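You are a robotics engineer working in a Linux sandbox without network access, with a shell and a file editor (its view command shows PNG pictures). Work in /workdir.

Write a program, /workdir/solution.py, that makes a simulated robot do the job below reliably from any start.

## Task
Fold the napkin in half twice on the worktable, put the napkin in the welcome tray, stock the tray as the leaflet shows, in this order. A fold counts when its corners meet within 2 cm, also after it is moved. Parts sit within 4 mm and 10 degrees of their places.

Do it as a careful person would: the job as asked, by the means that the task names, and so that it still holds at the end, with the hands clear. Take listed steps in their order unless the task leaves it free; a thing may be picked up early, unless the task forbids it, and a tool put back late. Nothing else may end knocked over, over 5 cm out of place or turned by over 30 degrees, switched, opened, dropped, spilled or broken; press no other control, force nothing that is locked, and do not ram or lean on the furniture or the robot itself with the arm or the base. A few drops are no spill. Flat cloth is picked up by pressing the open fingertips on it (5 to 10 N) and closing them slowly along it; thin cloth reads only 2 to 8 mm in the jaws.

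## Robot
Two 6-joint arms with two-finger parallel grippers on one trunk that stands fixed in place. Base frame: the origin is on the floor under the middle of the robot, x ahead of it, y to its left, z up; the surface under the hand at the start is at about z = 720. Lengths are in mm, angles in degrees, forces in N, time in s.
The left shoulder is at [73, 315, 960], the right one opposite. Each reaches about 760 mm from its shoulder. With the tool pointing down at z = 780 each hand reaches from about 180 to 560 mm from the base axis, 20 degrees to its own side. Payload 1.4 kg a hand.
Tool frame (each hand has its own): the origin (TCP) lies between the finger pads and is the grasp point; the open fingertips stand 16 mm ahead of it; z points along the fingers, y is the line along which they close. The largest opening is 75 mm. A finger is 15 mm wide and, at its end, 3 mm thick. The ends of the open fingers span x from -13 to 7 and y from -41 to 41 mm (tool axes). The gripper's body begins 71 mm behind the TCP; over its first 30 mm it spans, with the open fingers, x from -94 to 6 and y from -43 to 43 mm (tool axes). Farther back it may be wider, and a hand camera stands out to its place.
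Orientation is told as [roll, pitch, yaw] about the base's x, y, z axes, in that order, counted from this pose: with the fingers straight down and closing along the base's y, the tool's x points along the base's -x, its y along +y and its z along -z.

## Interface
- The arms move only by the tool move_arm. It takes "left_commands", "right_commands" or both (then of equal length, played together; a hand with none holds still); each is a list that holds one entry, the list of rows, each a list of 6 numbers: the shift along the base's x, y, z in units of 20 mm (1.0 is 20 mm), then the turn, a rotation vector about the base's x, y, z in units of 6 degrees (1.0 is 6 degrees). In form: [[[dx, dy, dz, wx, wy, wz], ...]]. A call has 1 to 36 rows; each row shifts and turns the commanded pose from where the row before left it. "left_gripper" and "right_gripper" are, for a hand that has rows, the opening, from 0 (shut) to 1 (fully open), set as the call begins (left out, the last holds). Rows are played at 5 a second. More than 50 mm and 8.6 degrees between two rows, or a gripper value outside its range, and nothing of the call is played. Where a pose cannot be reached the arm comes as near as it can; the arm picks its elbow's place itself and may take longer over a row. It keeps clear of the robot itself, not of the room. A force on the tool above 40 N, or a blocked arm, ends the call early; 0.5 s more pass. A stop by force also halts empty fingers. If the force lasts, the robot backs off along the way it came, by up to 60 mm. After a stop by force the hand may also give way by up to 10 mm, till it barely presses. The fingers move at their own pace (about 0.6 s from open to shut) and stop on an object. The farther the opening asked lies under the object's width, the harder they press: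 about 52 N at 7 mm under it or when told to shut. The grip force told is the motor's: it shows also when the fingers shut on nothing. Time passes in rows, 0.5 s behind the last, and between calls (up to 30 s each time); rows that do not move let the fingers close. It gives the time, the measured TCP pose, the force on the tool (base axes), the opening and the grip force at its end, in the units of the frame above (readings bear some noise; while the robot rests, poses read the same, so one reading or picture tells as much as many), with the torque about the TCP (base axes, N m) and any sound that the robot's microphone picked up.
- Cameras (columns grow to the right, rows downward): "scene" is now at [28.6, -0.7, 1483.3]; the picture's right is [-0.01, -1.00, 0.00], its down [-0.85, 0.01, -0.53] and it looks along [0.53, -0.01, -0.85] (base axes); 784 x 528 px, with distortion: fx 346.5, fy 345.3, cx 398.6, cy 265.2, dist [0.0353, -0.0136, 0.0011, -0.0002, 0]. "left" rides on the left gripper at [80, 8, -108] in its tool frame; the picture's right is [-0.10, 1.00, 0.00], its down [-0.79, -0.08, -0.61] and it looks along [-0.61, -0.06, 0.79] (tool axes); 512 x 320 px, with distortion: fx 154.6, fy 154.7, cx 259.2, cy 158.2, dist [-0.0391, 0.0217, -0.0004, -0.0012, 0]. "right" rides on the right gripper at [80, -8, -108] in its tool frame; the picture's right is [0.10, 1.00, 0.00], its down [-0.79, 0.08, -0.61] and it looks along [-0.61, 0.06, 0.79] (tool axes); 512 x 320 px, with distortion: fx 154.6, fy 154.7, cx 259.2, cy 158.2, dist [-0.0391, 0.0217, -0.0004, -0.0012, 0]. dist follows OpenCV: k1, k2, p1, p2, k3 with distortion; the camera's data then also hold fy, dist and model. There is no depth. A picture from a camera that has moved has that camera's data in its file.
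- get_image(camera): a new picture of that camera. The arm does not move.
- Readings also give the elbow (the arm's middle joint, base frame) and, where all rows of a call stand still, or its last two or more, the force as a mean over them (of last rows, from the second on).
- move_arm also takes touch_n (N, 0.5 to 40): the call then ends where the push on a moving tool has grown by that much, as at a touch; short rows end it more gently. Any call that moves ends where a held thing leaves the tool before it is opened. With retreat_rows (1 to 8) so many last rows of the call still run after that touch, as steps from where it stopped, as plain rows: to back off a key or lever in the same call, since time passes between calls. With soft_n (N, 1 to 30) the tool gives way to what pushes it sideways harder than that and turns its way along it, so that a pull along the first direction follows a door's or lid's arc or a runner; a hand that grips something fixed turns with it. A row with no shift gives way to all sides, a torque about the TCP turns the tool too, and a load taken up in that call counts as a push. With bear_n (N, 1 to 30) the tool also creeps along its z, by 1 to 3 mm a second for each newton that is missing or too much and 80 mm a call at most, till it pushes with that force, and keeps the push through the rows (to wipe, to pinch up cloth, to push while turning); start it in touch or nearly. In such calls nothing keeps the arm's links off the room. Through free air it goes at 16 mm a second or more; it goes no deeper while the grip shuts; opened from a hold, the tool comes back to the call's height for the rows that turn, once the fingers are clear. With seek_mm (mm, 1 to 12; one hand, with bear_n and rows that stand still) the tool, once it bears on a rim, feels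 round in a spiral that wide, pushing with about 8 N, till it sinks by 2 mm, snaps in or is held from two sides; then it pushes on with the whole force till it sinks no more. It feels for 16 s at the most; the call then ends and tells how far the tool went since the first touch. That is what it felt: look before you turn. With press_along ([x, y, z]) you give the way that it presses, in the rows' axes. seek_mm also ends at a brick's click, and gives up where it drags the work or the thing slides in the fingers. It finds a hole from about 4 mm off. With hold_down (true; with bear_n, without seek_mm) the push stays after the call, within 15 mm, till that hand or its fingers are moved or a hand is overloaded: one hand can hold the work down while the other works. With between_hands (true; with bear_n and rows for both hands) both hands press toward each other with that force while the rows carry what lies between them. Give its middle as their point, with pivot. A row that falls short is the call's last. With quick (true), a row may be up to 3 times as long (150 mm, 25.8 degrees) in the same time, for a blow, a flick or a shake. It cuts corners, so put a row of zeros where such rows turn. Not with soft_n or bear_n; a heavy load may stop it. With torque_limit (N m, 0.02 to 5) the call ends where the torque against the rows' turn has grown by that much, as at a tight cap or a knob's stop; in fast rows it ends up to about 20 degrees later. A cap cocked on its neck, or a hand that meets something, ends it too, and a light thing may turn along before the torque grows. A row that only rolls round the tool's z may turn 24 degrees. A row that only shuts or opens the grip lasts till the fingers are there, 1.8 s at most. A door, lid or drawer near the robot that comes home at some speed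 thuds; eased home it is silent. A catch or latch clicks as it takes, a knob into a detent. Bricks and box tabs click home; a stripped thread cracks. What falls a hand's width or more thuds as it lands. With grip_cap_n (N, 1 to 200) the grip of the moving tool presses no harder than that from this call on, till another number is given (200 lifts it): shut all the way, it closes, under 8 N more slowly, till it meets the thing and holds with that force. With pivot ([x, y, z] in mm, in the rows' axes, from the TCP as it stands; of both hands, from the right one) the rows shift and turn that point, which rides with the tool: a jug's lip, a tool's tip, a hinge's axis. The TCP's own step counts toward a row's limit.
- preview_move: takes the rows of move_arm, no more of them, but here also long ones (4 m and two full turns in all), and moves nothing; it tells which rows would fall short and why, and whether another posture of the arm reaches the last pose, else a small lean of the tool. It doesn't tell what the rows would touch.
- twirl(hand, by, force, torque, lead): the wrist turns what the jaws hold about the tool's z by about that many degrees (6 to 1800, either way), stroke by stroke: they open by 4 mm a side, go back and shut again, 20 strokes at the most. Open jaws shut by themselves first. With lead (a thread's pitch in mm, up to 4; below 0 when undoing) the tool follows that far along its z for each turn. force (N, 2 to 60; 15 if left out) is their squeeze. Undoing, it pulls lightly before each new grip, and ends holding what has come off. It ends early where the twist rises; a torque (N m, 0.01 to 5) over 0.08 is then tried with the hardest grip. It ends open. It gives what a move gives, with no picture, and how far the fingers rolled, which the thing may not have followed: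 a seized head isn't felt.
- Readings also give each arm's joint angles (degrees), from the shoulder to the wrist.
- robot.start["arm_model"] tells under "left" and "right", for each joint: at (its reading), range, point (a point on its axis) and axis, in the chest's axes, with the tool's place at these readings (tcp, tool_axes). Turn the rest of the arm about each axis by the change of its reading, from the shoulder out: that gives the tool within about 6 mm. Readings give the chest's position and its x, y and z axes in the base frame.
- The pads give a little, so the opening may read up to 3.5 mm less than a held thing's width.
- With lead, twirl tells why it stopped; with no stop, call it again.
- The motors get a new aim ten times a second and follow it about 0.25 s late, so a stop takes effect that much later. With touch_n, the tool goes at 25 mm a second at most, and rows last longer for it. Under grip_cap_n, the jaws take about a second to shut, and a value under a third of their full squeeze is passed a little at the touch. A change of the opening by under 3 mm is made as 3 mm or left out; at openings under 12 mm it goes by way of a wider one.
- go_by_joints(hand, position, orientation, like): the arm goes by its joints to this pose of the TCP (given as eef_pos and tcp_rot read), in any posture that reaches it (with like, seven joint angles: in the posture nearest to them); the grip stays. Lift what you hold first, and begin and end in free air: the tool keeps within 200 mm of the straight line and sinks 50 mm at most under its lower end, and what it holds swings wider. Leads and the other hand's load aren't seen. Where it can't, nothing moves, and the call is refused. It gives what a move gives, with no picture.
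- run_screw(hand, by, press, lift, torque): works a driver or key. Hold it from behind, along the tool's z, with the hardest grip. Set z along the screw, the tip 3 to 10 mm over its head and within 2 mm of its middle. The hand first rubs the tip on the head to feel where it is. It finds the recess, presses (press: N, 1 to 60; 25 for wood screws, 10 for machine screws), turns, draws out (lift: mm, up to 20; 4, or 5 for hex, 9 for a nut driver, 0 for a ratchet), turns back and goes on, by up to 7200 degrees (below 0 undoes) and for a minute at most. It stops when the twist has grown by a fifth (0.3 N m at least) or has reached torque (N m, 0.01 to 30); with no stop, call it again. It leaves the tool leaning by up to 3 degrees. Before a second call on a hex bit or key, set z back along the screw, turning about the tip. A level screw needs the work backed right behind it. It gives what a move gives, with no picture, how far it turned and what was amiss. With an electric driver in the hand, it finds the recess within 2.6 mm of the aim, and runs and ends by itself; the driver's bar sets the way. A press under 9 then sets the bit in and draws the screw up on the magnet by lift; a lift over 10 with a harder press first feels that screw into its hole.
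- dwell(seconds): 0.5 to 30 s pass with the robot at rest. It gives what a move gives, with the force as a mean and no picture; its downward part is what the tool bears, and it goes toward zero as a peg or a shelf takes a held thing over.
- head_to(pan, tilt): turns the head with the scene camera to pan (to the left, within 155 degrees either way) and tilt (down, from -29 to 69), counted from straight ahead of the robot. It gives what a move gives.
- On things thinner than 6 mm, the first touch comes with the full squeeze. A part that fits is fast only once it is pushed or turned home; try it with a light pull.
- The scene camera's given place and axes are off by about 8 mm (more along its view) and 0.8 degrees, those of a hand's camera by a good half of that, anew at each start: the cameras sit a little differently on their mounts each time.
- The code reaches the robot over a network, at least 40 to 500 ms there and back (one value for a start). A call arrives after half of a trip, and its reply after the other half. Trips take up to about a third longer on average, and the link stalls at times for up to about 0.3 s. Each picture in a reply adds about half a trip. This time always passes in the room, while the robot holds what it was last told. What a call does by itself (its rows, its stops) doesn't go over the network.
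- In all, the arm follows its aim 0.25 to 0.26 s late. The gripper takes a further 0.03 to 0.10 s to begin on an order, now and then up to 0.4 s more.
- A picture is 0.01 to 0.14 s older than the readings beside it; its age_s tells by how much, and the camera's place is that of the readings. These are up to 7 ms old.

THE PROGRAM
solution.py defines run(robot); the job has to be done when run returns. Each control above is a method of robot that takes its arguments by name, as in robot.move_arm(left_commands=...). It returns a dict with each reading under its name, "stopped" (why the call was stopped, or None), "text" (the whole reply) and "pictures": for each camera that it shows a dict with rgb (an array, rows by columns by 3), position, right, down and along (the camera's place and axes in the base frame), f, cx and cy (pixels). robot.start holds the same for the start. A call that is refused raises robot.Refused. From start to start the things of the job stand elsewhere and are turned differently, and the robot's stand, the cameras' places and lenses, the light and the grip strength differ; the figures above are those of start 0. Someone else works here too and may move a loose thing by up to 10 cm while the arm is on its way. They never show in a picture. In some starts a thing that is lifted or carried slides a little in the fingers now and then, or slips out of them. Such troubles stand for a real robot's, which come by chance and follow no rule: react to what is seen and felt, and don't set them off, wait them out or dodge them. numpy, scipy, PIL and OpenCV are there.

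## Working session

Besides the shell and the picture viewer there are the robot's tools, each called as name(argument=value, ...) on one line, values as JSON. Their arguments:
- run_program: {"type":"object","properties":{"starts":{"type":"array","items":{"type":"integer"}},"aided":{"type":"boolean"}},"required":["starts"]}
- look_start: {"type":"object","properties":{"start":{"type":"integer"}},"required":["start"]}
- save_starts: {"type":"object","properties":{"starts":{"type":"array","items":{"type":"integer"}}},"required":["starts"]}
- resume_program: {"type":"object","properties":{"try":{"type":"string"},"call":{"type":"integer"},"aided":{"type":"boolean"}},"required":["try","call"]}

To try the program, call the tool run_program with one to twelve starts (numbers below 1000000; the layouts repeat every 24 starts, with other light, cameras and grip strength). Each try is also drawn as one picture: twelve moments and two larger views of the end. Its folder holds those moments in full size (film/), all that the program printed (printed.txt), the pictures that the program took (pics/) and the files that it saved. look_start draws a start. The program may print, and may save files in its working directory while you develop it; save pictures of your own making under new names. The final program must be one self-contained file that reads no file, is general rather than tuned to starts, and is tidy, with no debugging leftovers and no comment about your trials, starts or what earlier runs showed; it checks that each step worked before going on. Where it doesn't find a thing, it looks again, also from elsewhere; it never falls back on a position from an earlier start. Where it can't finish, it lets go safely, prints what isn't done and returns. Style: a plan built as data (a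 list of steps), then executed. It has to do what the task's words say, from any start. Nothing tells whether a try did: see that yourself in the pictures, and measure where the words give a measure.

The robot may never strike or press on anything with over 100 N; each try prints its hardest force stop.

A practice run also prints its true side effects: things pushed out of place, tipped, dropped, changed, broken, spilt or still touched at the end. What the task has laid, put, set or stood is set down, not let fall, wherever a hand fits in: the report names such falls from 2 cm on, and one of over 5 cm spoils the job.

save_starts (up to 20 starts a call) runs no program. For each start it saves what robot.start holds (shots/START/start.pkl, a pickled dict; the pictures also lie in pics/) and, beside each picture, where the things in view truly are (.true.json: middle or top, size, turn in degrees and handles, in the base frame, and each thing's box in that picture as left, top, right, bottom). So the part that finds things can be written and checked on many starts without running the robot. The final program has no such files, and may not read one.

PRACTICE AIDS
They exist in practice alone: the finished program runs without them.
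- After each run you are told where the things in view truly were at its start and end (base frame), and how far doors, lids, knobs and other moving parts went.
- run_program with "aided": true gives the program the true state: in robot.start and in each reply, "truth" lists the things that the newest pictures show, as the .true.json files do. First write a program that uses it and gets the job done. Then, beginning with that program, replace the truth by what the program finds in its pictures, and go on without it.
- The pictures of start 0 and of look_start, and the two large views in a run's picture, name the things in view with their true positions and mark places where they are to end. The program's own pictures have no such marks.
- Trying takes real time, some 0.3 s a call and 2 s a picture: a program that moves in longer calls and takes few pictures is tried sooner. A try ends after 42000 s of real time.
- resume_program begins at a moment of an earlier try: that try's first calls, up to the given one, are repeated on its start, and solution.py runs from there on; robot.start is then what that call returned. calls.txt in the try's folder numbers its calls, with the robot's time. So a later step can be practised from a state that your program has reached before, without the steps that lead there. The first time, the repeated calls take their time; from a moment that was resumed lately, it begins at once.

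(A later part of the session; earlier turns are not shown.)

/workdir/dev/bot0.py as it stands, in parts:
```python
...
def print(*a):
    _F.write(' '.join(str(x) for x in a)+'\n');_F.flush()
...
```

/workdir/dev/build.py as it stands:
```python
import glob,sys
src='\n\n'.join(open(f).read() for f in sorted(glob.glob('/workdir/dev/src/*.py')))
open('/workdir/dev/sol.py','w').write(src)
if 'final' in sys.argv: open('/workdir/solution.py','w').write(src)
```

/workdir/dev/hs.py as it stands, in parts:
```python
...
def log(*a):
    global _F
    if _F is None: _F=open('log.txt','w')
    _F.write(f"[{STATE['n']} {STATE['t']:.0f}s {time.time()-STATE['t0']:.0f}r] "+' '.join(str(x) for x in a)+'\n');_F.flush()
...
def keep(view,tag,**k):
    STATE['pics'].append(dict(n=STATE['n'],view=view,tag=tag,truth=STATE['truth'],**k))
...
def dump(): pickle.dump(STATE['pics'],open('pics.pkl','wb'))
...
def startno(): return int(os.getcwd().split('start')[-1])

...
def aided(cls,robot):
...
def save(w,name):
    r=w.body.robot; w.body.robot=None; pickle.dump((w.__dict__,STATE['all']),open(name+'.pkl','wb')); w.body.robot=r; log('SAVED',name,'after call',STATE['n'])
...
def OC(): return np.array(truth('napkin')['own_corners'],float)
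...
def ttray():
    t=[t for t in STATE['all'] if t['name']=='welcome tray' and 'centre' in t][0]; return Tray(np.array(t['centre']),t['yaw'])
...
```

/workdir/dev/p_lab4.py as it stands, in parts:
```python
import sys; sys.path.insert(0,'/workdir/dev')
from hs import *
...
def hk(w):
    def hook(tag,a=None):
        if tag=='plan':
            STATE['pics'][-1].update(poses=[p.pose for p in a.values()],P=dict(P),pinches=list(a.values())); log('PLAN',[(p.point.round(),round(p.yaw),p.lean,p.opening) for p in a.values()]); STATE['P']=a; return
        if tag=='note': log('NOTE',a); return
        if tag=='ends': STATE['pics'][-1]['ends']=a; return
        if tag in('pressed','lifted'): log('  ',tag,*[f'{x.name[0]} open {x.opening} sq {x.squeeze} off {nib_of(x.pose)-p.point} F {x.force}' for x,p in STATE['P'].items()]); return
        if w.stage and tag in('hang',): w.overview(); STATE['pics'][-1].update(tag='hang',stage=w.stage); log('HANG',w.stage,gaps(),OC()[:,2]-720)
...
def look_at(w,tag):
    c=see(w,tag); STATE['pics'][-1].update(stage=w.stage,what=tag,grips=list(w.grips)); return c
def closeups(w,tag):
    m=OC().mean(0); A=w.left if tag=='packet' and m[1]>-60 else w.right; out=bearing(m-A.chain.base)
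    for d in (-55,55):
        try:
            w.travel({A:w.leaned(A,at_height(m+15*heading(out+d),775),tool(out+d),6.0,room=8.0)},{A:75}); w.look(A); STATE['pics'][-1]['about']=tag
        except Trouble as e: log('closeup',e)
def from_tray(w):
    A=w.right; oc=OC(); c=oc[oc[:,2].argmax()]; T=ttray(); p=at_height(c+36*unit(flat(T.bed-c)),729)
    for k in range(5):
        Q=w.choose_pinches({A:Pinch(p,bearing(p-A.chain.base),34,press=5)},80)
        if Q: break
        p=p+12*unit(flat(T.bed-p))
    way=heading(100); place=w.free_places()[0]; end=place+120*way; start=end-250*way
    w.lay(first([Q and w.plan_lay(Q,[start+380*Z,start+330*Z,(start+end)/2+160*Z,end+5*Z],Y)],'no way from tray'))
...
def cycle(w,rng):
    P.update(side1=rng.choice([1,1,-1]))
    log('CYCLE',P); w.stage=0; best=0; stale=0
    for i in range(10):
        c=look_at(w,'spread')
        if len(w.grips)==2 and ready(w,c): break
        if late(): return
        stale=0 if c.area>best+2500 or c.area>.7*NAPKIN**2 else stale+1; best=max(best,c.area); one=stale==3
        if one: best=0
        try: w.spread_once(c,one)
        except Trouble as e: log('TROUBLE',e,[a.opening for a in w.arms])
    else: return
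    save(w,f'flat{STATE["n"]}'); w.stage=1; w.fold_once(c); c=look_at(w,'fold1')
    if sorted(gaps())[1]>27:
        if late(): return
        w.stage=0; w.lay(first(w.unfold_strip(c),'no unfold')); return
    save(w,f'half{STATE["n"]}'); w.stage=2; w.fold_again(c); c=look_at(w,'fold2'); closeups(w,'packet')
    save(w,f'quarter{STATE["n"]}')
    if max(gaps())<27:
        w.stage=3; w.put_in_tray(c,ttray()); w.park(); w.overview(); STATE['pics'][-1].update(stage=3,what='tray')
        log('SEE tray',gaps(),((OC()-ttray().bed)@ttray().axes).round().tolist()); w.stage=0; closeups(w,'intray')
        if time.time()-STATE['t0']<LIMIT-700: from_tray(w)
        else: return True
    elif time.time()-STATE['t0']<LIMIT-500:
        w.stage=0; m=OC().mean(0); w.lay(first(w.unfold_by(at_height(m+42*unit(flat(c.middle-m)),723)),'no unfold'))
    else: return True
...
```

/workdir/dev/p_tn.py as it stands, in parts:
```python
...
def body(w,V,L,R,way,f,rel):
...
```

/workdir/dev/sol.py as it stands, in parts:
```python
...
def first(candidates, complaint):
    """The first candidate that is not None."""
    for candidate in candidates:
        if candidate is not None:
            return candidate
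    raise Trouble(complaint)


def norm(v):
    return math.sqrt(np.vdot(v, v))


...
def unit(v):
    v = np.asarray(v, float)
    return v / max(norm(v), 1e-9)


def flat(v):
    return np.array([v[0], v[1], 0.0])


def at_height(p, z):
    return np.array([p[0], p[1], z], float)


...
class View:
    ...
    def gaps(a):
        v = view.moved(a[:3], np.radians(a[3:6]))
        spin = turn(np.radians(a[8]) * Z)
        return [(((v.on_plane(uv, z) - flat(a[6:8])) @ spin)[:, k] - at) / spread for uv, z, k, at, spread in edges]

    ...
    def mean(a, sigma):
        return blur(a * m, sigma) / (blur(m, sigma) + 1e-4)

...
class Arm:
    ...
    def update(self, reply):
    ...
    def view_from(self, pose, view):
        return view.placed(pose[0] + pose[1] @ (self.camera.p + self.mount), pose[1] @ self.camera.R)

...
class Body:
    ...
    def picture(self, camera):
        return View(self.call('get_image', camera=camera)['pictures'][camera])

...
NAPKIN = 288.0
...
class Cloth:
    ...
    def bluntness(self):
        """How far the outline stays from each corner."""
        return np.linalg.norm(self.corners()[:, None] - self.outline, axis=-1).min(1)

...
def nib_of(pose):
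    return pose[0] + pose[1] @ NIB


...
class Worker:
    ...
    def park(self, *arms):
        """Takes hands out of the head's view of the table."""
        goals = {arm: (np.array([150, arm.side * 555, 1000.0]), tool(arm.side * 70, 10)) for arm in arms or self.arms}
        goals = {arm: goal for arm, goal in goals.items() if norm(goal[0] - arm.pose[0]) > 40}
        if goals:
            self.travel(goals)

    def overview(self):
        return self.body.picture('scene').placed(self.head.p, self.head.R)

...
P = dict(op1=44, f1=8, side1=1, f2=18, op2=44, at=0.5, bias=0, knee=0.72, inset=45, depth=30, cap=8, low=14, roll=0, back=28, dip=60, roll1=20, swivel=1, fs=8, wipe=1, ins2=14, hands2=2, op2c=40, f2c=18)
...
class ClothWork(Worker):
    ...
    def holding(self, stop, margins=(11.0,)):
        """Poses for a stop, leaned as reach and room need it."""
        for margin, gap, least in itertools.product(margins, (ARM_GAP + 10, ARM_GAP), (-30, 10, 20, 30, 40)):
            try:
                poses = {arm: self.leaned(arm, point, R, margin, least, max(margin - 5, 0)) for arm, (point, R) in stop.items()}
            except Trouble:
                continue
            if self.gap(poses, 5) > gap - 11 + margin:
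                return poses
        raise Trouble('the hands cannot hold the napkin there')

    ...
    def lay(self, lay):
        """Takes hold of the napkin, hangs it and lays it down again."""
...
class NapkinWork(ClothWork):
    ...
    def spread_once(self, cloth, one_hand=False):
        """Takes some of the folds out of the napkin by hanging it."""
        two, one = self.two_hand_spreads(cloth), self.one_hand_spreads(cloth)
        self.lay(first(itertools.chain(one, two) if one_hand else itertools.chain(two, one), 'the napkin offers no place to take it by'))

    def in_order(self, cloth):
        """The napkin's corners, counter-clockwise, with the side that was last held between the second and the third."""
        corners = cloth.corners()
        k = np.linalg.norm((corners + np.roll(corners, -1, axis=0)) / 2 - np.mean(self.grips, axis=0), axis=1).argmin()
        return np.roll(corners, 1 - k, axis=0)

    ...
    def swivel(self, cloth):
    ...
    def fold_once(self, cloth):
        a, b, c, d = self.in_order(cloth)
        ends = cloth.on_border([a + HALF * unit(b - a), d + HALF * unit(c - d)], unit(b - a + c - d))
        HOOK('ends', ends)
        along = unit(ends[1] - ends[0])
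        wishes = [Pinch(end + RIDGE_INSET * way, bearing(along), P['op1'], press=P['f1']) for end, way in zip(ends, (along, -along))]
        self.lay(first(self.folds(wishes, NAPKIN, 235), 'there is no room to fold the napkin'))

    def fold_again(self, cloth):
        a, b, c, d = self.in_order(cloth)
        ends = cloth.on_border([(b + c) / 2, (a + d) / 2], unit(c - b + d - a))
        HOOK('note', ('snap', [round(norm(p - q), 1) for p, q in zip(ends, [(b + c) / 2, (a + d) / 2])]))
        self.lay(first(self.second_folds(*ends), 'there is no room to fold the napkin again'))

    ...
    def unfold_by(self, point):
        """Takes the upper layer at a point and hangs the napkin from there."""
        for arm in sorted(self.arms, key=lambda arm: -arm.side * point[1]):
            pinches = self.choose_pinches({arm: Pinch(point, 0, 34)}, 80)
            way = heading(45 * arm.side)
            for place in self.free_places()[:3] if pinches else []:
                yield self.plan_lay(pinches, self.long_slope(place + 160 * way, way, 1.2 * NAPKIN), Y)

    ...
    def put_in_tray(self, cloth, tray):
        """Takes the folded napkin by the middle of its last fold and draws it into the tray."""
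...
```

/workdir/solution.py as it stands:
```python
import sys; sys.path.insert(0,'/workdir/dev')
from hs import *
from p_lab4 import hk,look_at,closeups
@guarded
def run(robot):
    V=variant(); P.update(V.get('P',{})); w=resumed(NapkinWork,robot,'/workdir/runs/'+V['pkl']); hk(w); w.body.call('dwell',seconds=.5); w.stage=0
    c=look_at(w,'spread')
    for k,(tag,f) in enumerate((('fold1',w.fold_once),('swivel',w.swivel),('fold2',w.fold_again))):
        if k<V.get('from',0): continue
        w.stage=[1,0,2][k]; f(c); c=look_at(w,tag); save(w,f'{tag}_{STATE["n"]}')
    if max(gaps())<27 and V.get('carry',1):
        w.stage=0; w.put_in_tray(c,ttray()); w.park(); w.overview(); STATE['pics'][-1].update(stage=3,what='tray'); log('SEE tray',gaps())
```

```bash
cd /workdir/dev; sed -i 's/least, max(margin - 5, 0)) for arm/least, margin) for arm/' src/m_napkin.py; python build.py; cat > p_lab5.py <<'E'
import sys; sys.path.insert(0,'/workdir/dev')
from hs import *
from p_lab4 import look_at,closeups,from_tray
import random
def hk(w):
    def hook(tag,a=None):
        if tag=='plan':
            STATE['pics'][-1].update(poses=[p.pose for p in a.values()],P=dict(P),pinches=list(a.values())); log('PLAN',[(p.point.round(),round(p.yaw),p.lean,p.opening) for p in a.values()]); STATE['P']=a; return
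        if tag=='note': log('NOTE',a); return
        if tag=='ends': STATE['pics'][-1]['ends']=a; return
        if tag in('pressed','lifted'): log('  ',tag,*[f'{x.name[0]} open {x.opening} sq {x.squeeze} off {nib_of(x.pose)-p.point} F {x.force}' for x,p in STATE['P'].items()])
        if tag=='lifted' and w.stage==2:
            for x in STATE['P']: keep(x.view_from(x.pose,w.body.picture(x.name)),'lifted',pose=x.pose)
        if w.stage in(1,2) and tag in('hang',): w.overview(); STATE['pics'][-1].update(tag='hang',stage=w.stage); log('HANG',w.stage,gaps(),OC()[:,2]-720)
    sol.HOOK=hook
def late(): return time.time()-STATE['t0']>LIMIT
def ready(w,c):
    a,b,cc,d=w.in_order(c)
    return c.area>.86*NAPKIN**2 and abs(norm(a-d)-NAPKIN)<12 and min(norm(b-a),norm(cc-d))>NAPKIN-34 and abs(unit(b-a+cc-d)[0])>.85 and c.bluntness().max()<20
def cycle(w,rng):
    log('CYCLE'); w.stage=0; best=0; stale=0
    for i in range(12):
        c=look_at(w,'spread')
        if len(w.grips)==2 and ready(w,c): break
        if late(): return
        stale=0 if c.area>best+2500 or c.area>.7*NAPKIN**2 else stale+1; best=max(best,c.area); one=stale==3
        if one: best=0
        try: w.spread_once(c,one)
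        except Trouble as e: log('TROUBLE',e,[a.opening for a in w.arms])
    else: return
    save(w,f'flat{STATE["n"]}'); w.stage=1; w.fold_once(c); c=look_at(w,'fold1')
    w.stage=0; w.swivel(c); c=look_at(w,'swivel')
    save(w,f'half{STATE["n"]}'); w.stage=2; w.fold_again(c); c=look_at(w,'fold2'); closeups(w,'packet')
    save(w,f'quarter{STATE["n"]}')
    if max(gaps())<27:
        w.stage=3; w.put_in_tray(c,ttray()); w.park(); w.overview(); STATE['pics'][-1].update(stage=3,what='tray')
        log('SEE tray',gaps(),((OC()-ttray().bed)@ttray().axes).round().tolist()); w.stage=0; closeups(w,'intray')
        if time.time()-STATE['t0']<LIMIT-900: from_tray(w)
        else: return True
    elif time.time()-STATE['t0']<LIMIT-700:
        w.stage=0; m=OC().mean(0); w.lay(first(w.unfold_by(at_height(m+42*unit(flat(c.middle-m)),723)),'no unfold'))
    else: return True
LIMIT=2600
@guarded
def run(robot):
    w=aided(NapkinWork,robot); hk(w); n=startno(); rng=random.Random(n); k=n//24%4
    P.update([dict(op2=40,op2c=40,f2c=18),dict(op2=48,op2c=36,f2c=10),dict(hands2=1,op2=70),dict(op2=46,op2c=46,f2c=12)][k])
    while not late():
        try:
            if cycle(w,rng): break
        except Trouble as e: log('TROUBLE',e,[l.split('in ')[-1] for l in traceback.format_exc().split('\n') if 'File' in l][-4:])
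        dump()
E
cp p_lab5.py ../solution.py; cp sol.py sol_060.py; python -c "
for l,k in zip([0,9,23,3,21,10,18,4,8,2,15,5],[0,0,0,1,1,1,2,2,2,3,3,3]): print(480+24*k+l,end=',')"
```

```text
480,489,503,507,525,514,546,532,536,554,567,557,
```

run_program(starts=[480,489,503,507,525,514,546,532,536,554,567,557], aided=true)

```text
start 480: the program ran to its end; ended at 664 s after 243 calls; force stops 0; side effects: none; picture: runs/060_start480/film.png
truly, at the start (base frame, mm): napkin middle [457.0, 40.0, 742.0], its own corners [[462.0, 38.0, 720.0], [503.0, -40.0, 725.0], [401.0, 6.0, 721.0], [464.0, 132.0, 721.0]], 20% lying open; worktable top [660.0, -5.0, 720.0], turned -90.0 degrees; welcome tray top [536.0, -276.0, 726.0], turned 166.0 degrees; welcome tray middle [521.0, -337.0, 734.0], turned 166.0 degrees; schnapps flask middle [333.0, 363.0, 790.0], turned -149.0 degrees; cranberry jam jar middle [661.0, 262.0, 740.0], turned -86.0 degrees; apricot jam jar middle [267.0, 301.0, 740.0], turned 87.0 degrees; little honey jar middle [602.0, 360.0, 753.0], turned -122.0 degrees; pewter cup middle [539.0, 404.0, 751.0], turned 52.0 degrees; pewter cup middle [424.0, 365.0, 751.0], turned -92.0 degrees; souvenir cow bell middle [422.0, 285.0, 757.0], turned -92.0 degrees; wooden heart middle [410.0, 481.0, 730.0], turned 179.0 degrees; pantry board middle [463.0, 324.0, 724.0], turned -92.0 degrees
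truly, at the end (base frame, mm): napkin middle [401.0, -12.0, 726.0], its own corners [[342.0, 67.0, 721.0], [375.0, 60.0, 733.0], [292.0, -30.0, 721.0], [297.0, -33.0, 737.0]], 30% lying open; worktable top [660.0, -5.0, 720.0], turned -90.0 degrees; welcome tray top [536.0, -276.0, 726.0], turned 166.0 degrees; welcome tray middle [521.0, -337.0, 734.0], turned 166.0 degrees; schnapps flask middle [333.0, 363.0, 790.0], turned -149.0 degrees; apricot jam jar middle [267.0, 301.0, 740.0], turned 87.0 degrees; little honey jar middle [602.0, 360.0, 753.0], turned -122.0 degrees; pewter cup middle [539.0, 404.0, 751.0], turned 52.0 degrees; pewter cup middle [424.0, 365.0, 751.0], turned -92.0 degrees; souvenir cow bell middle [422.0, 285.0, 757.0], turned -92.0 degrees; wooden heart middle [410.0, 481.0, 730.0], turned 179.0 degrees; pantry board middle [463.0, 324.0, 724.0], turned -92.0 degrees

start 489: the program ran to its end; ended at 780 s after 315 calls; force stops 0; side effects: none; picture: runs/060_start489/film.png
truly, at the start (base frame, mm): napkin middle [507.0, -110.0, 742.0], its own corners [[512.0, -112.0, 720.0], [553.0, -190.0, 725.0], [451.0, -144.0, 721.0], [514.0, -18.0, 721.0]], 20% lying open; worktable top [710.0, -155.0, 720.0], turned -90.0 degrees; welcome tray top [520.0, -568.0, 726.0], turned -16.0 degrees; welcome tray middle [537.0, -507.0, 734.0], turned -16.0 degrees; schnapps flask middle [644.0, 270.0, 790.0], turned 3.0 degrees; cranberry jam jar middle [699.0, 158.0, 740.0], turned 92.0 degrees; apricot jam jar middle [399.0, 180.0, 753.0], turned -168.0 degrees; little honey jar middle [541.0, 152.0, 753.0], turned -90.0 degrees; pewter cup middle [548.0, 261.0, 751.0], turned -29.0 degrees; pewter cup middle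 [380.0, 58.0, 736.0], turned 178.0 degrees; souvenir cow bell middle [466.0, 153.0, 757.0], turned -90.0 degrees; wooden heart middle [369.0, 243.0, 759.0], turned 150.0 degrees; pantry board middle [507.0, 193.0, 724.0], turned -90.0 degrees
truly, at the end (base frame, mm): napkin middle [460.0, -121.0, 723.0], its own corners [[590.0, -272.0, 721.0], [584.0, -4.0, 722.0], [316.0, 18.0, 724.0], [321.0, -231.0, 721.0]], 86% lying open; worktable top [710.0, -155.0, 720.0], turned -90.0 degrees; welcome tray top [520.0, -568.0, 726.0], turned -16.0 degrees; welcome tray middle [537.0, -507.0, 734.0], turned -16.0 degrees; schnapps flask middle [644.0, 270.0, 790.0], turned 3.0 degrees; cranberry jam jar middle [699.0, 158.0, 740.0], turned 92.0 degrees; apricot jam jar middle [399.0, 180.0, 753.0], turned -168.0 degrees; little honey jar middle [541.0, 152.0, 753.0], turned -90.0 degrees; pewter cup middle [548.0, 261.0, 751.0], turned -29.0 degrees; pewter cup middle [380.0, 58.0, 736.0], turned 178.0 degrees; souvenir cow bell middle [466.0, 153.0, 757.0], turned -90.0 degrees; wooden heart middle [369.0, 243.0, 759.0], turned 150.0 degrees

start 503: the program ran to its end; ended at 930 s after 372 calls; force stops 0; side effects: none; picture: runs/060_start503/film.png
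truly, at the start (base frame, mm): napkin middle [457.0, -10.0, 742.0], its own corners [[462.0, -12.0, 720.0], [503.0, -90.0, 725.0], [401.0, -44.0, 721.0], [464.0, 82.0, 721.0]], 20% lying open; worktable top [660.0, -55.0, 720.0], turned -90.0 degrees; welcome tray top [659.0, -459.0, 726.0], turned 76.0 degrees; welcome tray middle [598.0, -443.0, 734.0], turned 76.0 degrees; schnapps flask middle [585.0, 361.0, 790.0], turned 56.0 degrees; cranberry jam jar middle [659.0, 256.0, 740.0], turned 86.0 degrees; apricot jam jar middle [326.0, 237.0, 753.0], turned -28.0 degrees; little honey jar middle [495.0, 240.0, 753.0], turned -90.0 degrees; pewter cup middle [495.0, 320.0, 751.0], turned -90.0 degrees; pewter cup middle [398.0, 348.0, 751.0], turned -89.0 degrees; souvenir cow bell middle [458.0, 421.0, 736.0], turned -5.0 degrees; wooden heart middle [340.0, 342.0, 759.0], turned 108.0 degrees; pantry board middle [460.0, 280.0, 724.0], turned -90.0 degrees
truly, at the end (base frame, mm): napkin middle [418.0, 19.0, 723.0], its own corners [[509.0, 136.0, 735.0], [267.0, 5.0, 722.0], [258.0, -1.0, 721.0], [509.0, 132.0, 723.0]], 47% lying open; worktable top [660.0, -55.0, 720.0], turned -90.0 degrees; welcome tray top [659.0, -459.0, 726.0], turned 76.0 degrees; welcome tray middle [598.0, -443.0, 734.0], turned 76.0 degrees; schnapps flask middle [585.0, 361.0, 790.0], turned 56.0 degrees; cranberry jam jar middle [659.0, 256.0, 740.0], turned 86.0 degrees; apricot jam jar middle [326.0, 237.0, 753.0], turned -28.0 degrees; little honey jar middle [495.0, 240.0, 753.0], turned -90.0 degrees; pewter cup middle [495.0, 320.0, 751.0], turned -90.0 degrees; pewter cup middle [398.0, 348.0, 751.0], turned -89.0 degrees; souvenir cow bell middle [458.0, 421.0,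 736.0], turned -5.0 degrees; wooden heart middle [340.0, 342.0, 759.0], turned 108.0 degrees

start 507: the program ran to its end; ended at 724 s after 273 calls; force stops 0; side effects: none; picture: runs/060_start507/film.png
truly, at the start (base frame, mm): napkin middle [457.0, 40.0, 742.0], its own corners [[462.0, 38.0, 720.0], [503.0, -40.0, 725.0], [401.0, 6.0, 721.0], [464.0, 132.0, 721.0]], 20% lying open; worktable top [660.0, -5.0, 720.0], turned -90.0 degrees; welcome tray top [536.0, -342.0, 726.0], turned 124.0 degrees; welcome tray middle [484.0, -378.0, 734.0], turned 124.0 degrees; schnapps flask middle [494.0, 492.0, 740.0], turned -1.0 degrees; cranberry jam jar middle [652.0, 255.0, 740.0], turned 93.0 degrees; apricot jam jar middle [351.0, 200.0, 740.0], turned 1.0 degrees; little honey jar middle [495.0, 290.0, 753.0], turned -90.0 degrees; pewter cup middle [495.0, 370.0, 751.0], turned -90.0 degrees; pewter cup middle [367.0, 412.0, 751.0], turned 123.0 degrees; souvenir cow bell middle [420.0, 290.0, 757.0], turned -90.0 degrees; wooden heart middle [280.0, 363.0, 730.0], turned 129.0 degrees; pantry board middle [460.0, 330.0, 724.0], turned -90.0 degrees
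truly, at the end (base frame, mm): napkin middle [378.0, -31.0, 725.0], its own corners [[537.0, -164.0, 734.0], [276.0, -87.0, 739.0], [268.0, 128.0, 735.0], [298.0, -88.0, 722.0]], 48% lying open; worktable top [660.0, -5.0, 720.0], turned -90.0 degrees; welcome tray top [536.0, -342.0, 726.0], turned 124.0 degrees; welcome tray middle [484.0, -378.0, 734.0], turned 124.0 degrees; schnapps flask middle [494.0, 492.0, 740.0], turned -1.0 degrees; cranberry jam jar middle [652.0, 255.0, 740.0], turned 93.0 degrees; apricot jam jar middle [351.0, 200.0, 740.0], turned 1.0 degrees; little honey jar middle [495.0, 290.0, 753.0], turned -90.0 degrees; pewter cup middle [495.0, 370.0, 751.0], turned -90.0 degrees; pewter cup middle [367.0, 412.0, 751.0], turned 123.0 degrees; souvenir cow bell middle [420.0, 290.0, 757.0], turned -90.0 degrees; wooden heart middle [280.0, 363.0, 730.0], turned 129.0 degrees

start 525: the program ran to its end; ended at 732 s after 289 calls; force stops 0; side effects: none; picture: runs/060_start525/film.png
truly, at the start (base frame, mm): napkin middle [457.0, 90.0, 742.0], its own corners [[462.0, 88.0, 720.0], [503.0, 10.0, 725.0], [401.0, 56.0, 721.0], [464.0, 182.0, 721.0]], 20% lying open; worktable top [660.0, 45.0, 720.0], turned -90.0 degrees; welcome tray top [414.0, -233.0, 726.0], turned -84.0 degrees; welcome tray middle [476.0, -227.0, 734.0], turned -84.0 degrees; schnapps flask middle [650.0, 537.0, 740.0], turned -29.0 degrees; cranberry jam jar middle [659.0, 307.0, 740.0], turned 88.0 degrees; apricot jam jar middle [350.0, 340.0, 753.0], turned -90.0 degrees; little honey jar middle [495.0, 340.0, 753.0], turned -90.0 degrees; pewter cup middle [505.0, 513.0, 736.0], turned -2.0 degrees; pewter cup middle [420.0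, 420.0, 751.0], turned -90.0 degrees; souvenir cow bell middle [420.0, 340.0, 757.0], turned -90.0 degrees; wooden heart middle [328.0, 401.0, 759.0], turned -170.0 degrees; pantry board middle [460.0, 380.0, 724.0], turned -90.0 degrees
truly, at the end (base frame, mm): napkin middle [432.0, 125.0, 726.0], its own corners [[507.0, 118.0, 730.0], [321.0, 142.0, 723.0], [306.0, 81.0, 721.0], [571.0, 22.0, 733.0]], 56% lying open; worktable top [660.0, 45.0, 720.0], turned -90.0 degrees; welcome tray top [414.0, -233.0, 726.0], turned -84.0 degrees; welcome tray middle [476.0, -227.0, 734.0], turned -84.0 degrees; schnapps flask middle [650.0, 537.0, 740.0], turned -29.0 degrees; cranberry jam jar middle [659.0, 307.0, 740.0], turned 88.0 degrees; apricot jam jar middle [350.0, 340.0, 753.0], turned -90.0 degrees; little honey jar middle [495.0, 340.0, 753.0], turned -90.0 degrees; pewter cup middle [505.0, 513.0, 736.0], turned -2.0 degrees; pewter cup middle [420.0, 420.0, 751.0], turned -90.0 degrees; souvenir cow bell middle [420.0, 340.0, 757.0], turned -90.0 degrees; wooden heart middle [328.0, 401.0, 759.0], turned -170.0 degrees; pantry board middle [460.0, 380.0, 724.0], turned -90.0 degrees

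start 514: the program ran to its end; ended at 831 s after 291 calls; force stops 0; side effects: none; picture: runs/060_start514/film.png
truly, at the start (base frame, mm): napkin middle [507.0, -10.0, 742.0], its own corners [[512.0, -12.0, 720.0], [553.0, -90.0, 725.0], [451.0, -44.0, 721.0], [514.0, 82.0, 721.0]], 20% lying open; worktable top [710.0, -55.0, 720.0], turned -90.0 degrees; welcome tray top [593.0, -430.0, 726.0], turned 83.0 degrees; welcome tray middle [530.0, -422.0, 734.0], turned 83.0 degrees; schnapps flask middle [624.0, 436.0, 740.0], turned 179.0 degrees; cranberry jam jar middle [652.0, 237.0, 753.0], turned -150.0 degrees; apricot jam jar middle [380.0, 210.0, 753.0], turned -137.0 degrees; little honey jar middle [545.0, 240.0, 753.0], turned -90.0 degrees; pewter cup middle [712.0, 300.0, 736.0], turned -105.0 degrees; pewter cup middle [471.0, 343.0, 751.0], turned 57.0 degrees; souvenir cow bell middle [314.0, 311.0, 736.0], turned -90.0 degrees; wooden heart middle [353.0, 429.0, 730.0], turned -170.0 degrees; pantry board middle [510.0, 280.0, 724.0], turned -90.0 degrees
truly, at the end (base frame, mm): napkin middle [474.0, -69.0, 727.0], its own corners [[451.0, -205.0, 721.0], [463.0, -214.0, 721.0], [338.0, 27.0, 721.0], [482.0, 74.0, 722.0]], 46% lying open; worktable top [710.0, -55.0, 720.0], turned -90.0 degrees; welcome tray middle [530.0, -422.0, 734.0], turned 83.0 degrees; schnapps flask middle [624.0, 436.0, 740.0], turned 179.0 degrees; cranberry jam jar middle [652.0, 237.0, 753.0], turned -150.0 degrees; apricot jam jar middle [380.0, 210.0, 753.0], turned -137.0 degrees; little honey jar middle [545.0, 240.0, 753.0], turned -90.0 degrees; pewter cup middle [712.0, 300.0, 736.0], turned -105.0 degrees; pewter cup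 middle [471.0, 343.0, 751.0], turned 57.0 degrees; souvenir cow bell middle [314.0, 311.0, 736.0], turned -90.0 degrees; wooden heart middle [353.0, 429.0, 730.0], turned -170.0 degrees; welcome tray leaflet middle [798.0, -53.0, 853.0], turned -92.0 degrees; pantry board middle [510.0, 280.0, 724.0], turned -90.0 degrees

start 546: the program ran to its end; ended at 811 s after 300 calls; force stops 1, the hardest at 45 N; side effects: none; picture: runs/060_start546/film.png
truly, at the start (base frame, mm): napkin middle [457.0, 40.0, 742.0], its own corners [[462.0, 38.0, 720.0], [503.0, -40.0, 725.0], [401.0, 6.0, 721.0], [464.0, 132.0, 721.0]], 20% lying open; worktable top [660.0, -5.0, 720.0], turned -90.0 degrees; welcome tray top [477.0, -402.0, 726.0], turned 14.0 degrees; welcome tray middle [462.0, -341.0, 734.0], turned 14.0 degrees; schnapps flask middle [398.0, 492.0, 740.0], turned 4.0 degrees; cranberry jam jar middle [559.0, 401.0, 753.0], turned 155.0 degrees; apricot jam jar middle [326.0, 255.0, 753.0], turned -78.0 degrees; little honey jar middle [495.0, 294.0, 753.0], turned -88.0 degrees; pewter cup middle [492.0, 374.0, 751.0], turned -88.0 degrees; pewter cup middle [601.0, 328.0, 751.0], turned -132.0 degrees; souvenir cow bell middle [420.0, 291.0, 757.0], turned -88.0 degrees; wooden heart middle [339.0, 343.0, 759.0], turned 8.0 degrees; pantry board middle [458.0, 332.0, 724.0], turned -88.0 degrees
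truly, at the end (base frame, mm): napkin middle [435.0, -11.0, 733.0], its own corners [[348.0, -24.0, 725.0], [343.0, -29.0, 722.0], [328.0, -12.0, 721.0], [352.0, 40.0, 721.0]], 21% lying open; worktable top [660.0, -5.0, 720.0], turned -90.0 degrees; welcome tray top [477.0, -402.0, 726.0], turned 14.0 degrees; welcome tray middle [462.0, -341.0, 734.0], turned 14.0 degrees; schnapps flask middle [398.0, 492.0, 740.0], turned 4.0 degrees; cranberry jam jar middle [559.0, 401.0, 753.0], turned 155.0 degrees; apricot jam jar middle [326.0, 255.0, 753.0], turned -78.0 degrees; little honey jar middle [495.0, 294.0, 753.0], turned -88.0 degrees; pewter cup middle [492.0, 374.0, 751.0], turned -88.0 degrees; pewter cup middle [601.0, 328.0, 751.0], turned -132.0 degrees; souvenir cow bell middle [420.0, 291.0, 757.0], turned -88.0 degrees; pantry board middle [458.0, 332.0, 724.0], turned -88.0 degrees

start 532: the program ran to its end; ended at 750 s after 358 calls; force stops 0; side effects: none; picture: runs/060_start532/film.png
truly, at the start (base frame, mm): napkin middle [507.0, -60.0, 742.0], its own corners [[512.0, -62.0, 720.0], [553.0, -140.0, 725.0], [451.0, -94.0, 721.0], [514.0, 32.0, 721.0]], 20% lying open; worktable top [710.0, -105.0, 720.0], turned -90.0 degrees; welcome tray top [546.0, -400.0, 726.0], turned 156.0 degrees; welcome tray middle [520.0, -457.0, 734.0], turned 156.0 degrees; schnapps flask middle [651.0, 252.0, 790.0], turned -50.0 degrees; cranberry jam jar middle [388.0, 215.0, 753.0], turned 89.0 degrees; apricot jam jar middle [316.0, 316.0, 740.0], turned -93.0 degrees; little honey jar middle [545.0, 190.0, 753.0], turned -90.0 degrees; pewter cup middle [560.0, 358.0, 736.0], turned -4.0 degrees; pewter cup middle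 [647.0, 361.0, 736.0], turned 178.0 degrees; souvenir cow bell middle [470.0, 190.0, 757.0], turned -90.0 degrees; wooden heart middle [434.0, 311.0, 759.0], turned -64.0 degrees; pantry board middle [510.0, 230.0, 724.0], turned -90.0 degrees
truly, at the end (base frame, mm): napkin middle [480.0, -31.0, 722.0], its own corners [[630.0, -175.0, 725.0], [343.0, -167.0, 731.0], [342.0, 116.0, 733.0], [627.0, 100.0, 721.0]], 95% lying open; worktable top [710.0, -105.0, 720.0], turned -90.0 degrees; welcome tray top [546.0, -400.0, 726.0], turned 156.0 degrees; welcome tray middle [520.0, -457.0, 734.0], turned 156.0 degrees; schnapps flask middle [651.0, 252.0, 790.0], turned -50.0 degrees; cranberry jam jar middle [388.0, 215.0, 753.0], turned 89.0 degrees; apricot jam jar middle [316.0, 316.0, 740.0], turned -93.0 degrees; little honey jar middle [545.0, 190.0, 753.0], turned -90.0 degrees; pewter cup middle [560.0, 358.0, 736.0], turned -4.0 degrees; pewter cup middle [647.0, 361.0, 736.0], turned 178.0 degrees; souvenir cow bell middle [470.0, 190.0, 757.0], turned -90.0 degrees; wooden heart middle [434.0, 311.0, 759.0], turned -64.0 degrees

start 536: the program did not end by itself; ended at 948 s after 638 calls; force stops 0; side effects: none; picture: runs/060_start536/film.png
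truly, at the start (base frame, mm): napkin middle [457.0, -110.0, 742.0], its own corners [[462.0, -112.0, 720.0], [503.0, -190.0, 725.0], [401.0, -144.0, 721.0], [464.0, -18.0, 721.0]], 20% lying open; worktable top [660.0, -155.0, 720.0], turned -90.0 degrees; welcome tray top [424.0, -521.0, 726.0], turned -109.0 degrees; welcome tray middle [484.0, -542.0, 734.0], turned -109.0 degrees; schnapps flask middle [545.0, 251.0, 790.0], turned -126.0 degrees; cranberry jam jar middle [601.0, 118.0, 753.0], turned 89.0 degrees; apricot jam jar middle [313.0, 124.0, 753.0], turned -146.0 degrees; little honey jar middle [595.0, 184.0, 753.0], turned -83.0 degrees; pewter cup middle [263.0, 209.0, 736.0], turned -89.0 degrees; pewter cup middle [462.0, 259.0, 751.0], turned -26.0 degrees; souvenir cow bell middle [420.0, 140.0, 757.0], turned -90.0 degrees; wooden heart middle [370.0, 313.0, 730.0], turned 179.0 degrees; pantry board middle [460.0, 180.0, 724.0], turned -90.0 degrees
truly, at the end (base frame, mm): napkin middle [436.0, -99.0, 722.0], its own corners [[583.0, -235.0, 721.0], [295.0, -244.0, 721.0], [295.0, 53.0, 722.0], [567.0, 36.0, 732.0]], 93% lying open; worktable top [660.0, -155.0, 720.0], turned -90.0 degrees; welcome tray top [424.0, -521.0, 726.0], turned -109.0 degrees; welcome tray middle [484.0, -542.0, 734.0], turned -109.0 degrees; schnapps flask middle [545.0, 251.0, 790.0], turned -126.0 degrees; cranberry jam jar middle [601.0, 118.0, 753.0], turned 89.0 degrees; apricot jam jar middle [313.0, 124.0, 753.0], turned -146.0 degrees; little honey jar middle [595.0, 184.0, 753.0], turned -83.0 degrees; pewter cup middle [263.0, 209.0, 736.0], turned -89.0 degrees; pewter cup middle [462.0, 259.0, 751.0], turned -26.0 degrees; souvenir cow bell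 middle [420.0, 140.0, 757.0], turned -90.0 degrees; wooden heart middle [370.0, 313.0, 730.0], turned 179.0 degrees

start 554: the program ran to its end; ended at 846 s after 311 calls; force stops 1, the hardest at 49 N; side effects: none; picture: runs/060_start554/film.png
truly, at the start (base frame, mm): napkin middle [507.0, 90.0, 742.0], its own corners [[512.0, 88.0, 720.0], [553.0, 10.0, 725.0], [451.0, 56.0, 721.0], [514.0, 182.0, 721.0]], 20% lying open; worktable top [710.0, 45.0, 720.0], turned -90.0 degrees; welcome tray top [589.0, -256.0, 726.0], turned 158.0 degrees; welcome tray middle [565.0, -314.0, 734.0], turned 158.0 degrees; schnapps flask middle [622.0, 447.0, 790.0], turned -78.0 degrees; cranberry jam jar middle [638.0, 369.0, 753.0], turned -78.0 degrees; apricot jam jar middle [387.0, 305.0, 753.0], turned -1.0 degrees; little honey jar middle [565.0, 354.0, 753.0], turned -78.0 degrees; pewter cup middle [501.0, 464.0, 751.0], turned 85.0 degrees; pewter cup middle [429.0, 436.0, 751.0], turned -13.0 degrees; souvenir cow bell middle [446.0, 292.0, 757.0], turned 97.0 degrees; wooden heart middle [394.0, 359.0, 759.0], turned -172.0 degrees; pantry board middle [522.0, 386.0, 724.0], turned -78.0 degrees
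truly, at the end (base frame, mm): napkin middle [503.0, 59.0, 724.0], its own corners [[467.0, -86.0, 727.0], [475.0, 187.0, 731.0], [462.0, 202.0, 725.0], [474.0, -80.0, 738.0]], 29% lying open; welcome tray top [589.0, -256.0, 726.0], turned 158.0 degrees; welcome tray middle [565.0, -314.0, 734.0], turned 158.0 degrees; schnapps flask middle [622.0, 447.0, 790.0], turned -78.0 degrees; cranberry jam jar middle [638.0, 369.0, 753.0], turned -78.0 degrees; apricot jam jar middle [387.0, 305.0, 753.0], turned -1.0 degrees; little honey jar middle [565.0, 354.0, 753.0], turned -78.0 degrees; pewter cup middle [501.0, 464.0, 751.0], turned 85.0 degrees; pewter cup middle [429.0, 436.0, 751.0], turned -13.0 degrees; souvenir cow bell middle [446.0, 292.0, 757.0], turned 97.0 degrees; wooden heart middle [394.0, 359.0, 759.0], turned -172.0 degrees; pantry board middle [522.0, 386.0, 724.0], turned -78.0 degrees; welcome tray leaflet middle [830.0, 137.0, 853.0], turned -84.0 degrees

start 567: the program ran to its end; ended at 821 s after 323 calls; force stops 0; side effects: none; picture: runs/060_start567/film.png
truly, at the start (base frame, mm): napkin middle [507.0, -60.0, 742.0], its own corners [[512.0, -62.0, 720.0], [553.0, -140.0, 725.0], [451.0, -94.0, 721.0], [514.0, 32.0, 721.0]], 20% lying open; worktable top [710.0, -105.0, 720.0], turned -90.0 degrees; welcome tray top [545.0, -476.0, 726.0], turned -4.0 degrees; welcome tray middle [549.0, -413.0, 734.0], turned -4.0 degrees; schnapps flask middle [635.0, 318.0, 790.0], turned -113.0 degrees; cranberry jam jar middle [474.0, 312.0, 753.0], turned -102.0 degrees; apricot jam jar middle [382.0, 152.0, 753.0], turned -159.0 degrees; little honey jar middle [563.0, 196.0, 753.0], turned -88.0 degrees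; pewter cup middle [379.0, 249.0, 751.0], turned -171.0 degrees; pewter cup middle [551.0, 310.0, 751.0], turned 51.0 degrees; souvenir cow bell middle [488.0, 194.0, 757.0], turned -88.0 degrees; wooden heart middle [405.0, 305.0, 759.0], turned -119.0 degrees
truly, at the end (base frame, mm): napkin middle [466.0, -62.0, 725.0], its own corners [[319.0, -9.0, 721.0], [520.0, -196.0, 721.0], [527.0, -200.0, 721.0], [318.0, -54.0, 728.0]], 47% lying open; worktable top [710.0, -105.0, 720.0], turned -90.0 degrees; welcome tray top [545.0, -476.0, 726.0], turned -4.0 degrees; welcome tray middle [549.0, -413.0, 734.0], turned -4.0 degrees; schnapps flask middle [635.0, 318.0, 790.0], turned -113.0 degrees; cranberry jam jar middle [474.0, 312.0, 753.0], turned -102.0 degrees; apricot jam jar middle [382.0, 156.0, 753.0], turned -155.0 degrees; little honey jar middle [563.0, 196.0, 753.0], turned -88.0 degrees; pewter cup middle [379.0, 249.0, 751.0], turned -171.0 degrees; pewter cup middle [551.0, 310.0, 751.0], turned 51.0 degrees; souvenir cow bell middle [488.0, 194.0, 757.0], turned -88.0 degrees; wooden heart middle [405.0, 305.0, 759.0], turned -119.0 degrees

start 557: the program ran to its end; ended at 792 s after 286 calls; force stops 0; side effects: none; picture: runs/060_start557/film.png
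truly, at the start (base frame, mm): napkin middle [457.0, 40.0, 742.0], its own corners [[462.0, 38.0, 720.0], [503.0, -40.0, 725.0], [401.0, 6.0, 721.0], [464.0, 132.0, 721.0]], 20% lying open; worktable top [660.0, -5.0, 720.0], turned -90.0 degrees; welcome tray top [485.0, -279.0, 726.0], turned 180.0 degrees; welcome tray middle [485.0, -342.0, 734.0], turned 180.0 degrees; schnapps flask middle [541.0, 495.0, 740.0], turned 1.0 degrees; cranberry jam jar middle [592.0, 264.0, 753.0], turned -176.0 degrees; apricot jam jar middle [258.0, 251.0, 739.0], turned 107.0 degrees; little honey jar middle [644.0, 383.0, 740.0], turned -89.0 degrees; pewter cup middle [487.0, 371.0, 751.0], turned -88.0 degrees; pewter cup middle [398.0, 463.0, 736.0], turned -8.0 degrees; souvenir cow bell middle [415.0, 288.0, 757.0], turned -88.0 degrees; wooden heart middle [311.0, 468.0, 730.0], turned 8.0 degrees; pantry board middle [454.0, 329.0, 724.0], turned -88.0 degrees
truly, at the end (base frame, mm): napkin middle [497.0, 5.0, 725.0], its own corners [[446.0, 151.0, 726.0], [466.0, -124.0, 733.0], [411.0, -137.0, 723.0], [434.0, 156.0, 721.0]], 49% lying open; worktable top [660.0, -5.0, 720.0], turned -90.0 degrees; welcome tray top [485.0, -279.0, 726.0], turned 180.0 degrees; welcome tray middle [485.0, -342.0, 734.0], turned 180.0 degrees; schnapps flask middle [541.0, 495.0, 740.0], turned 1.0 degrees; cranberry jam jar middle [592.0, 264.0, 753.0], turned -176.0 degrees; apricot jam jar middle [258.0, 251.0, 739.0], turned 107.0 degrees; little honey jar middle [644.0, 383.0, 740.0], turned -89.0 degrees; pewter cup middle [487.0, 371.0, 751.0], turned -88.0 degrees; pewter cup middle [398.0, 463.0, 736.0], turned -8.0 degrees; souvenir cow bell middle [415.0, 288.0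, 757.0], turned -88.0 degrees; wooden heart middle [311.0, 468.0, 730.0], turned 8.0 degrees
```

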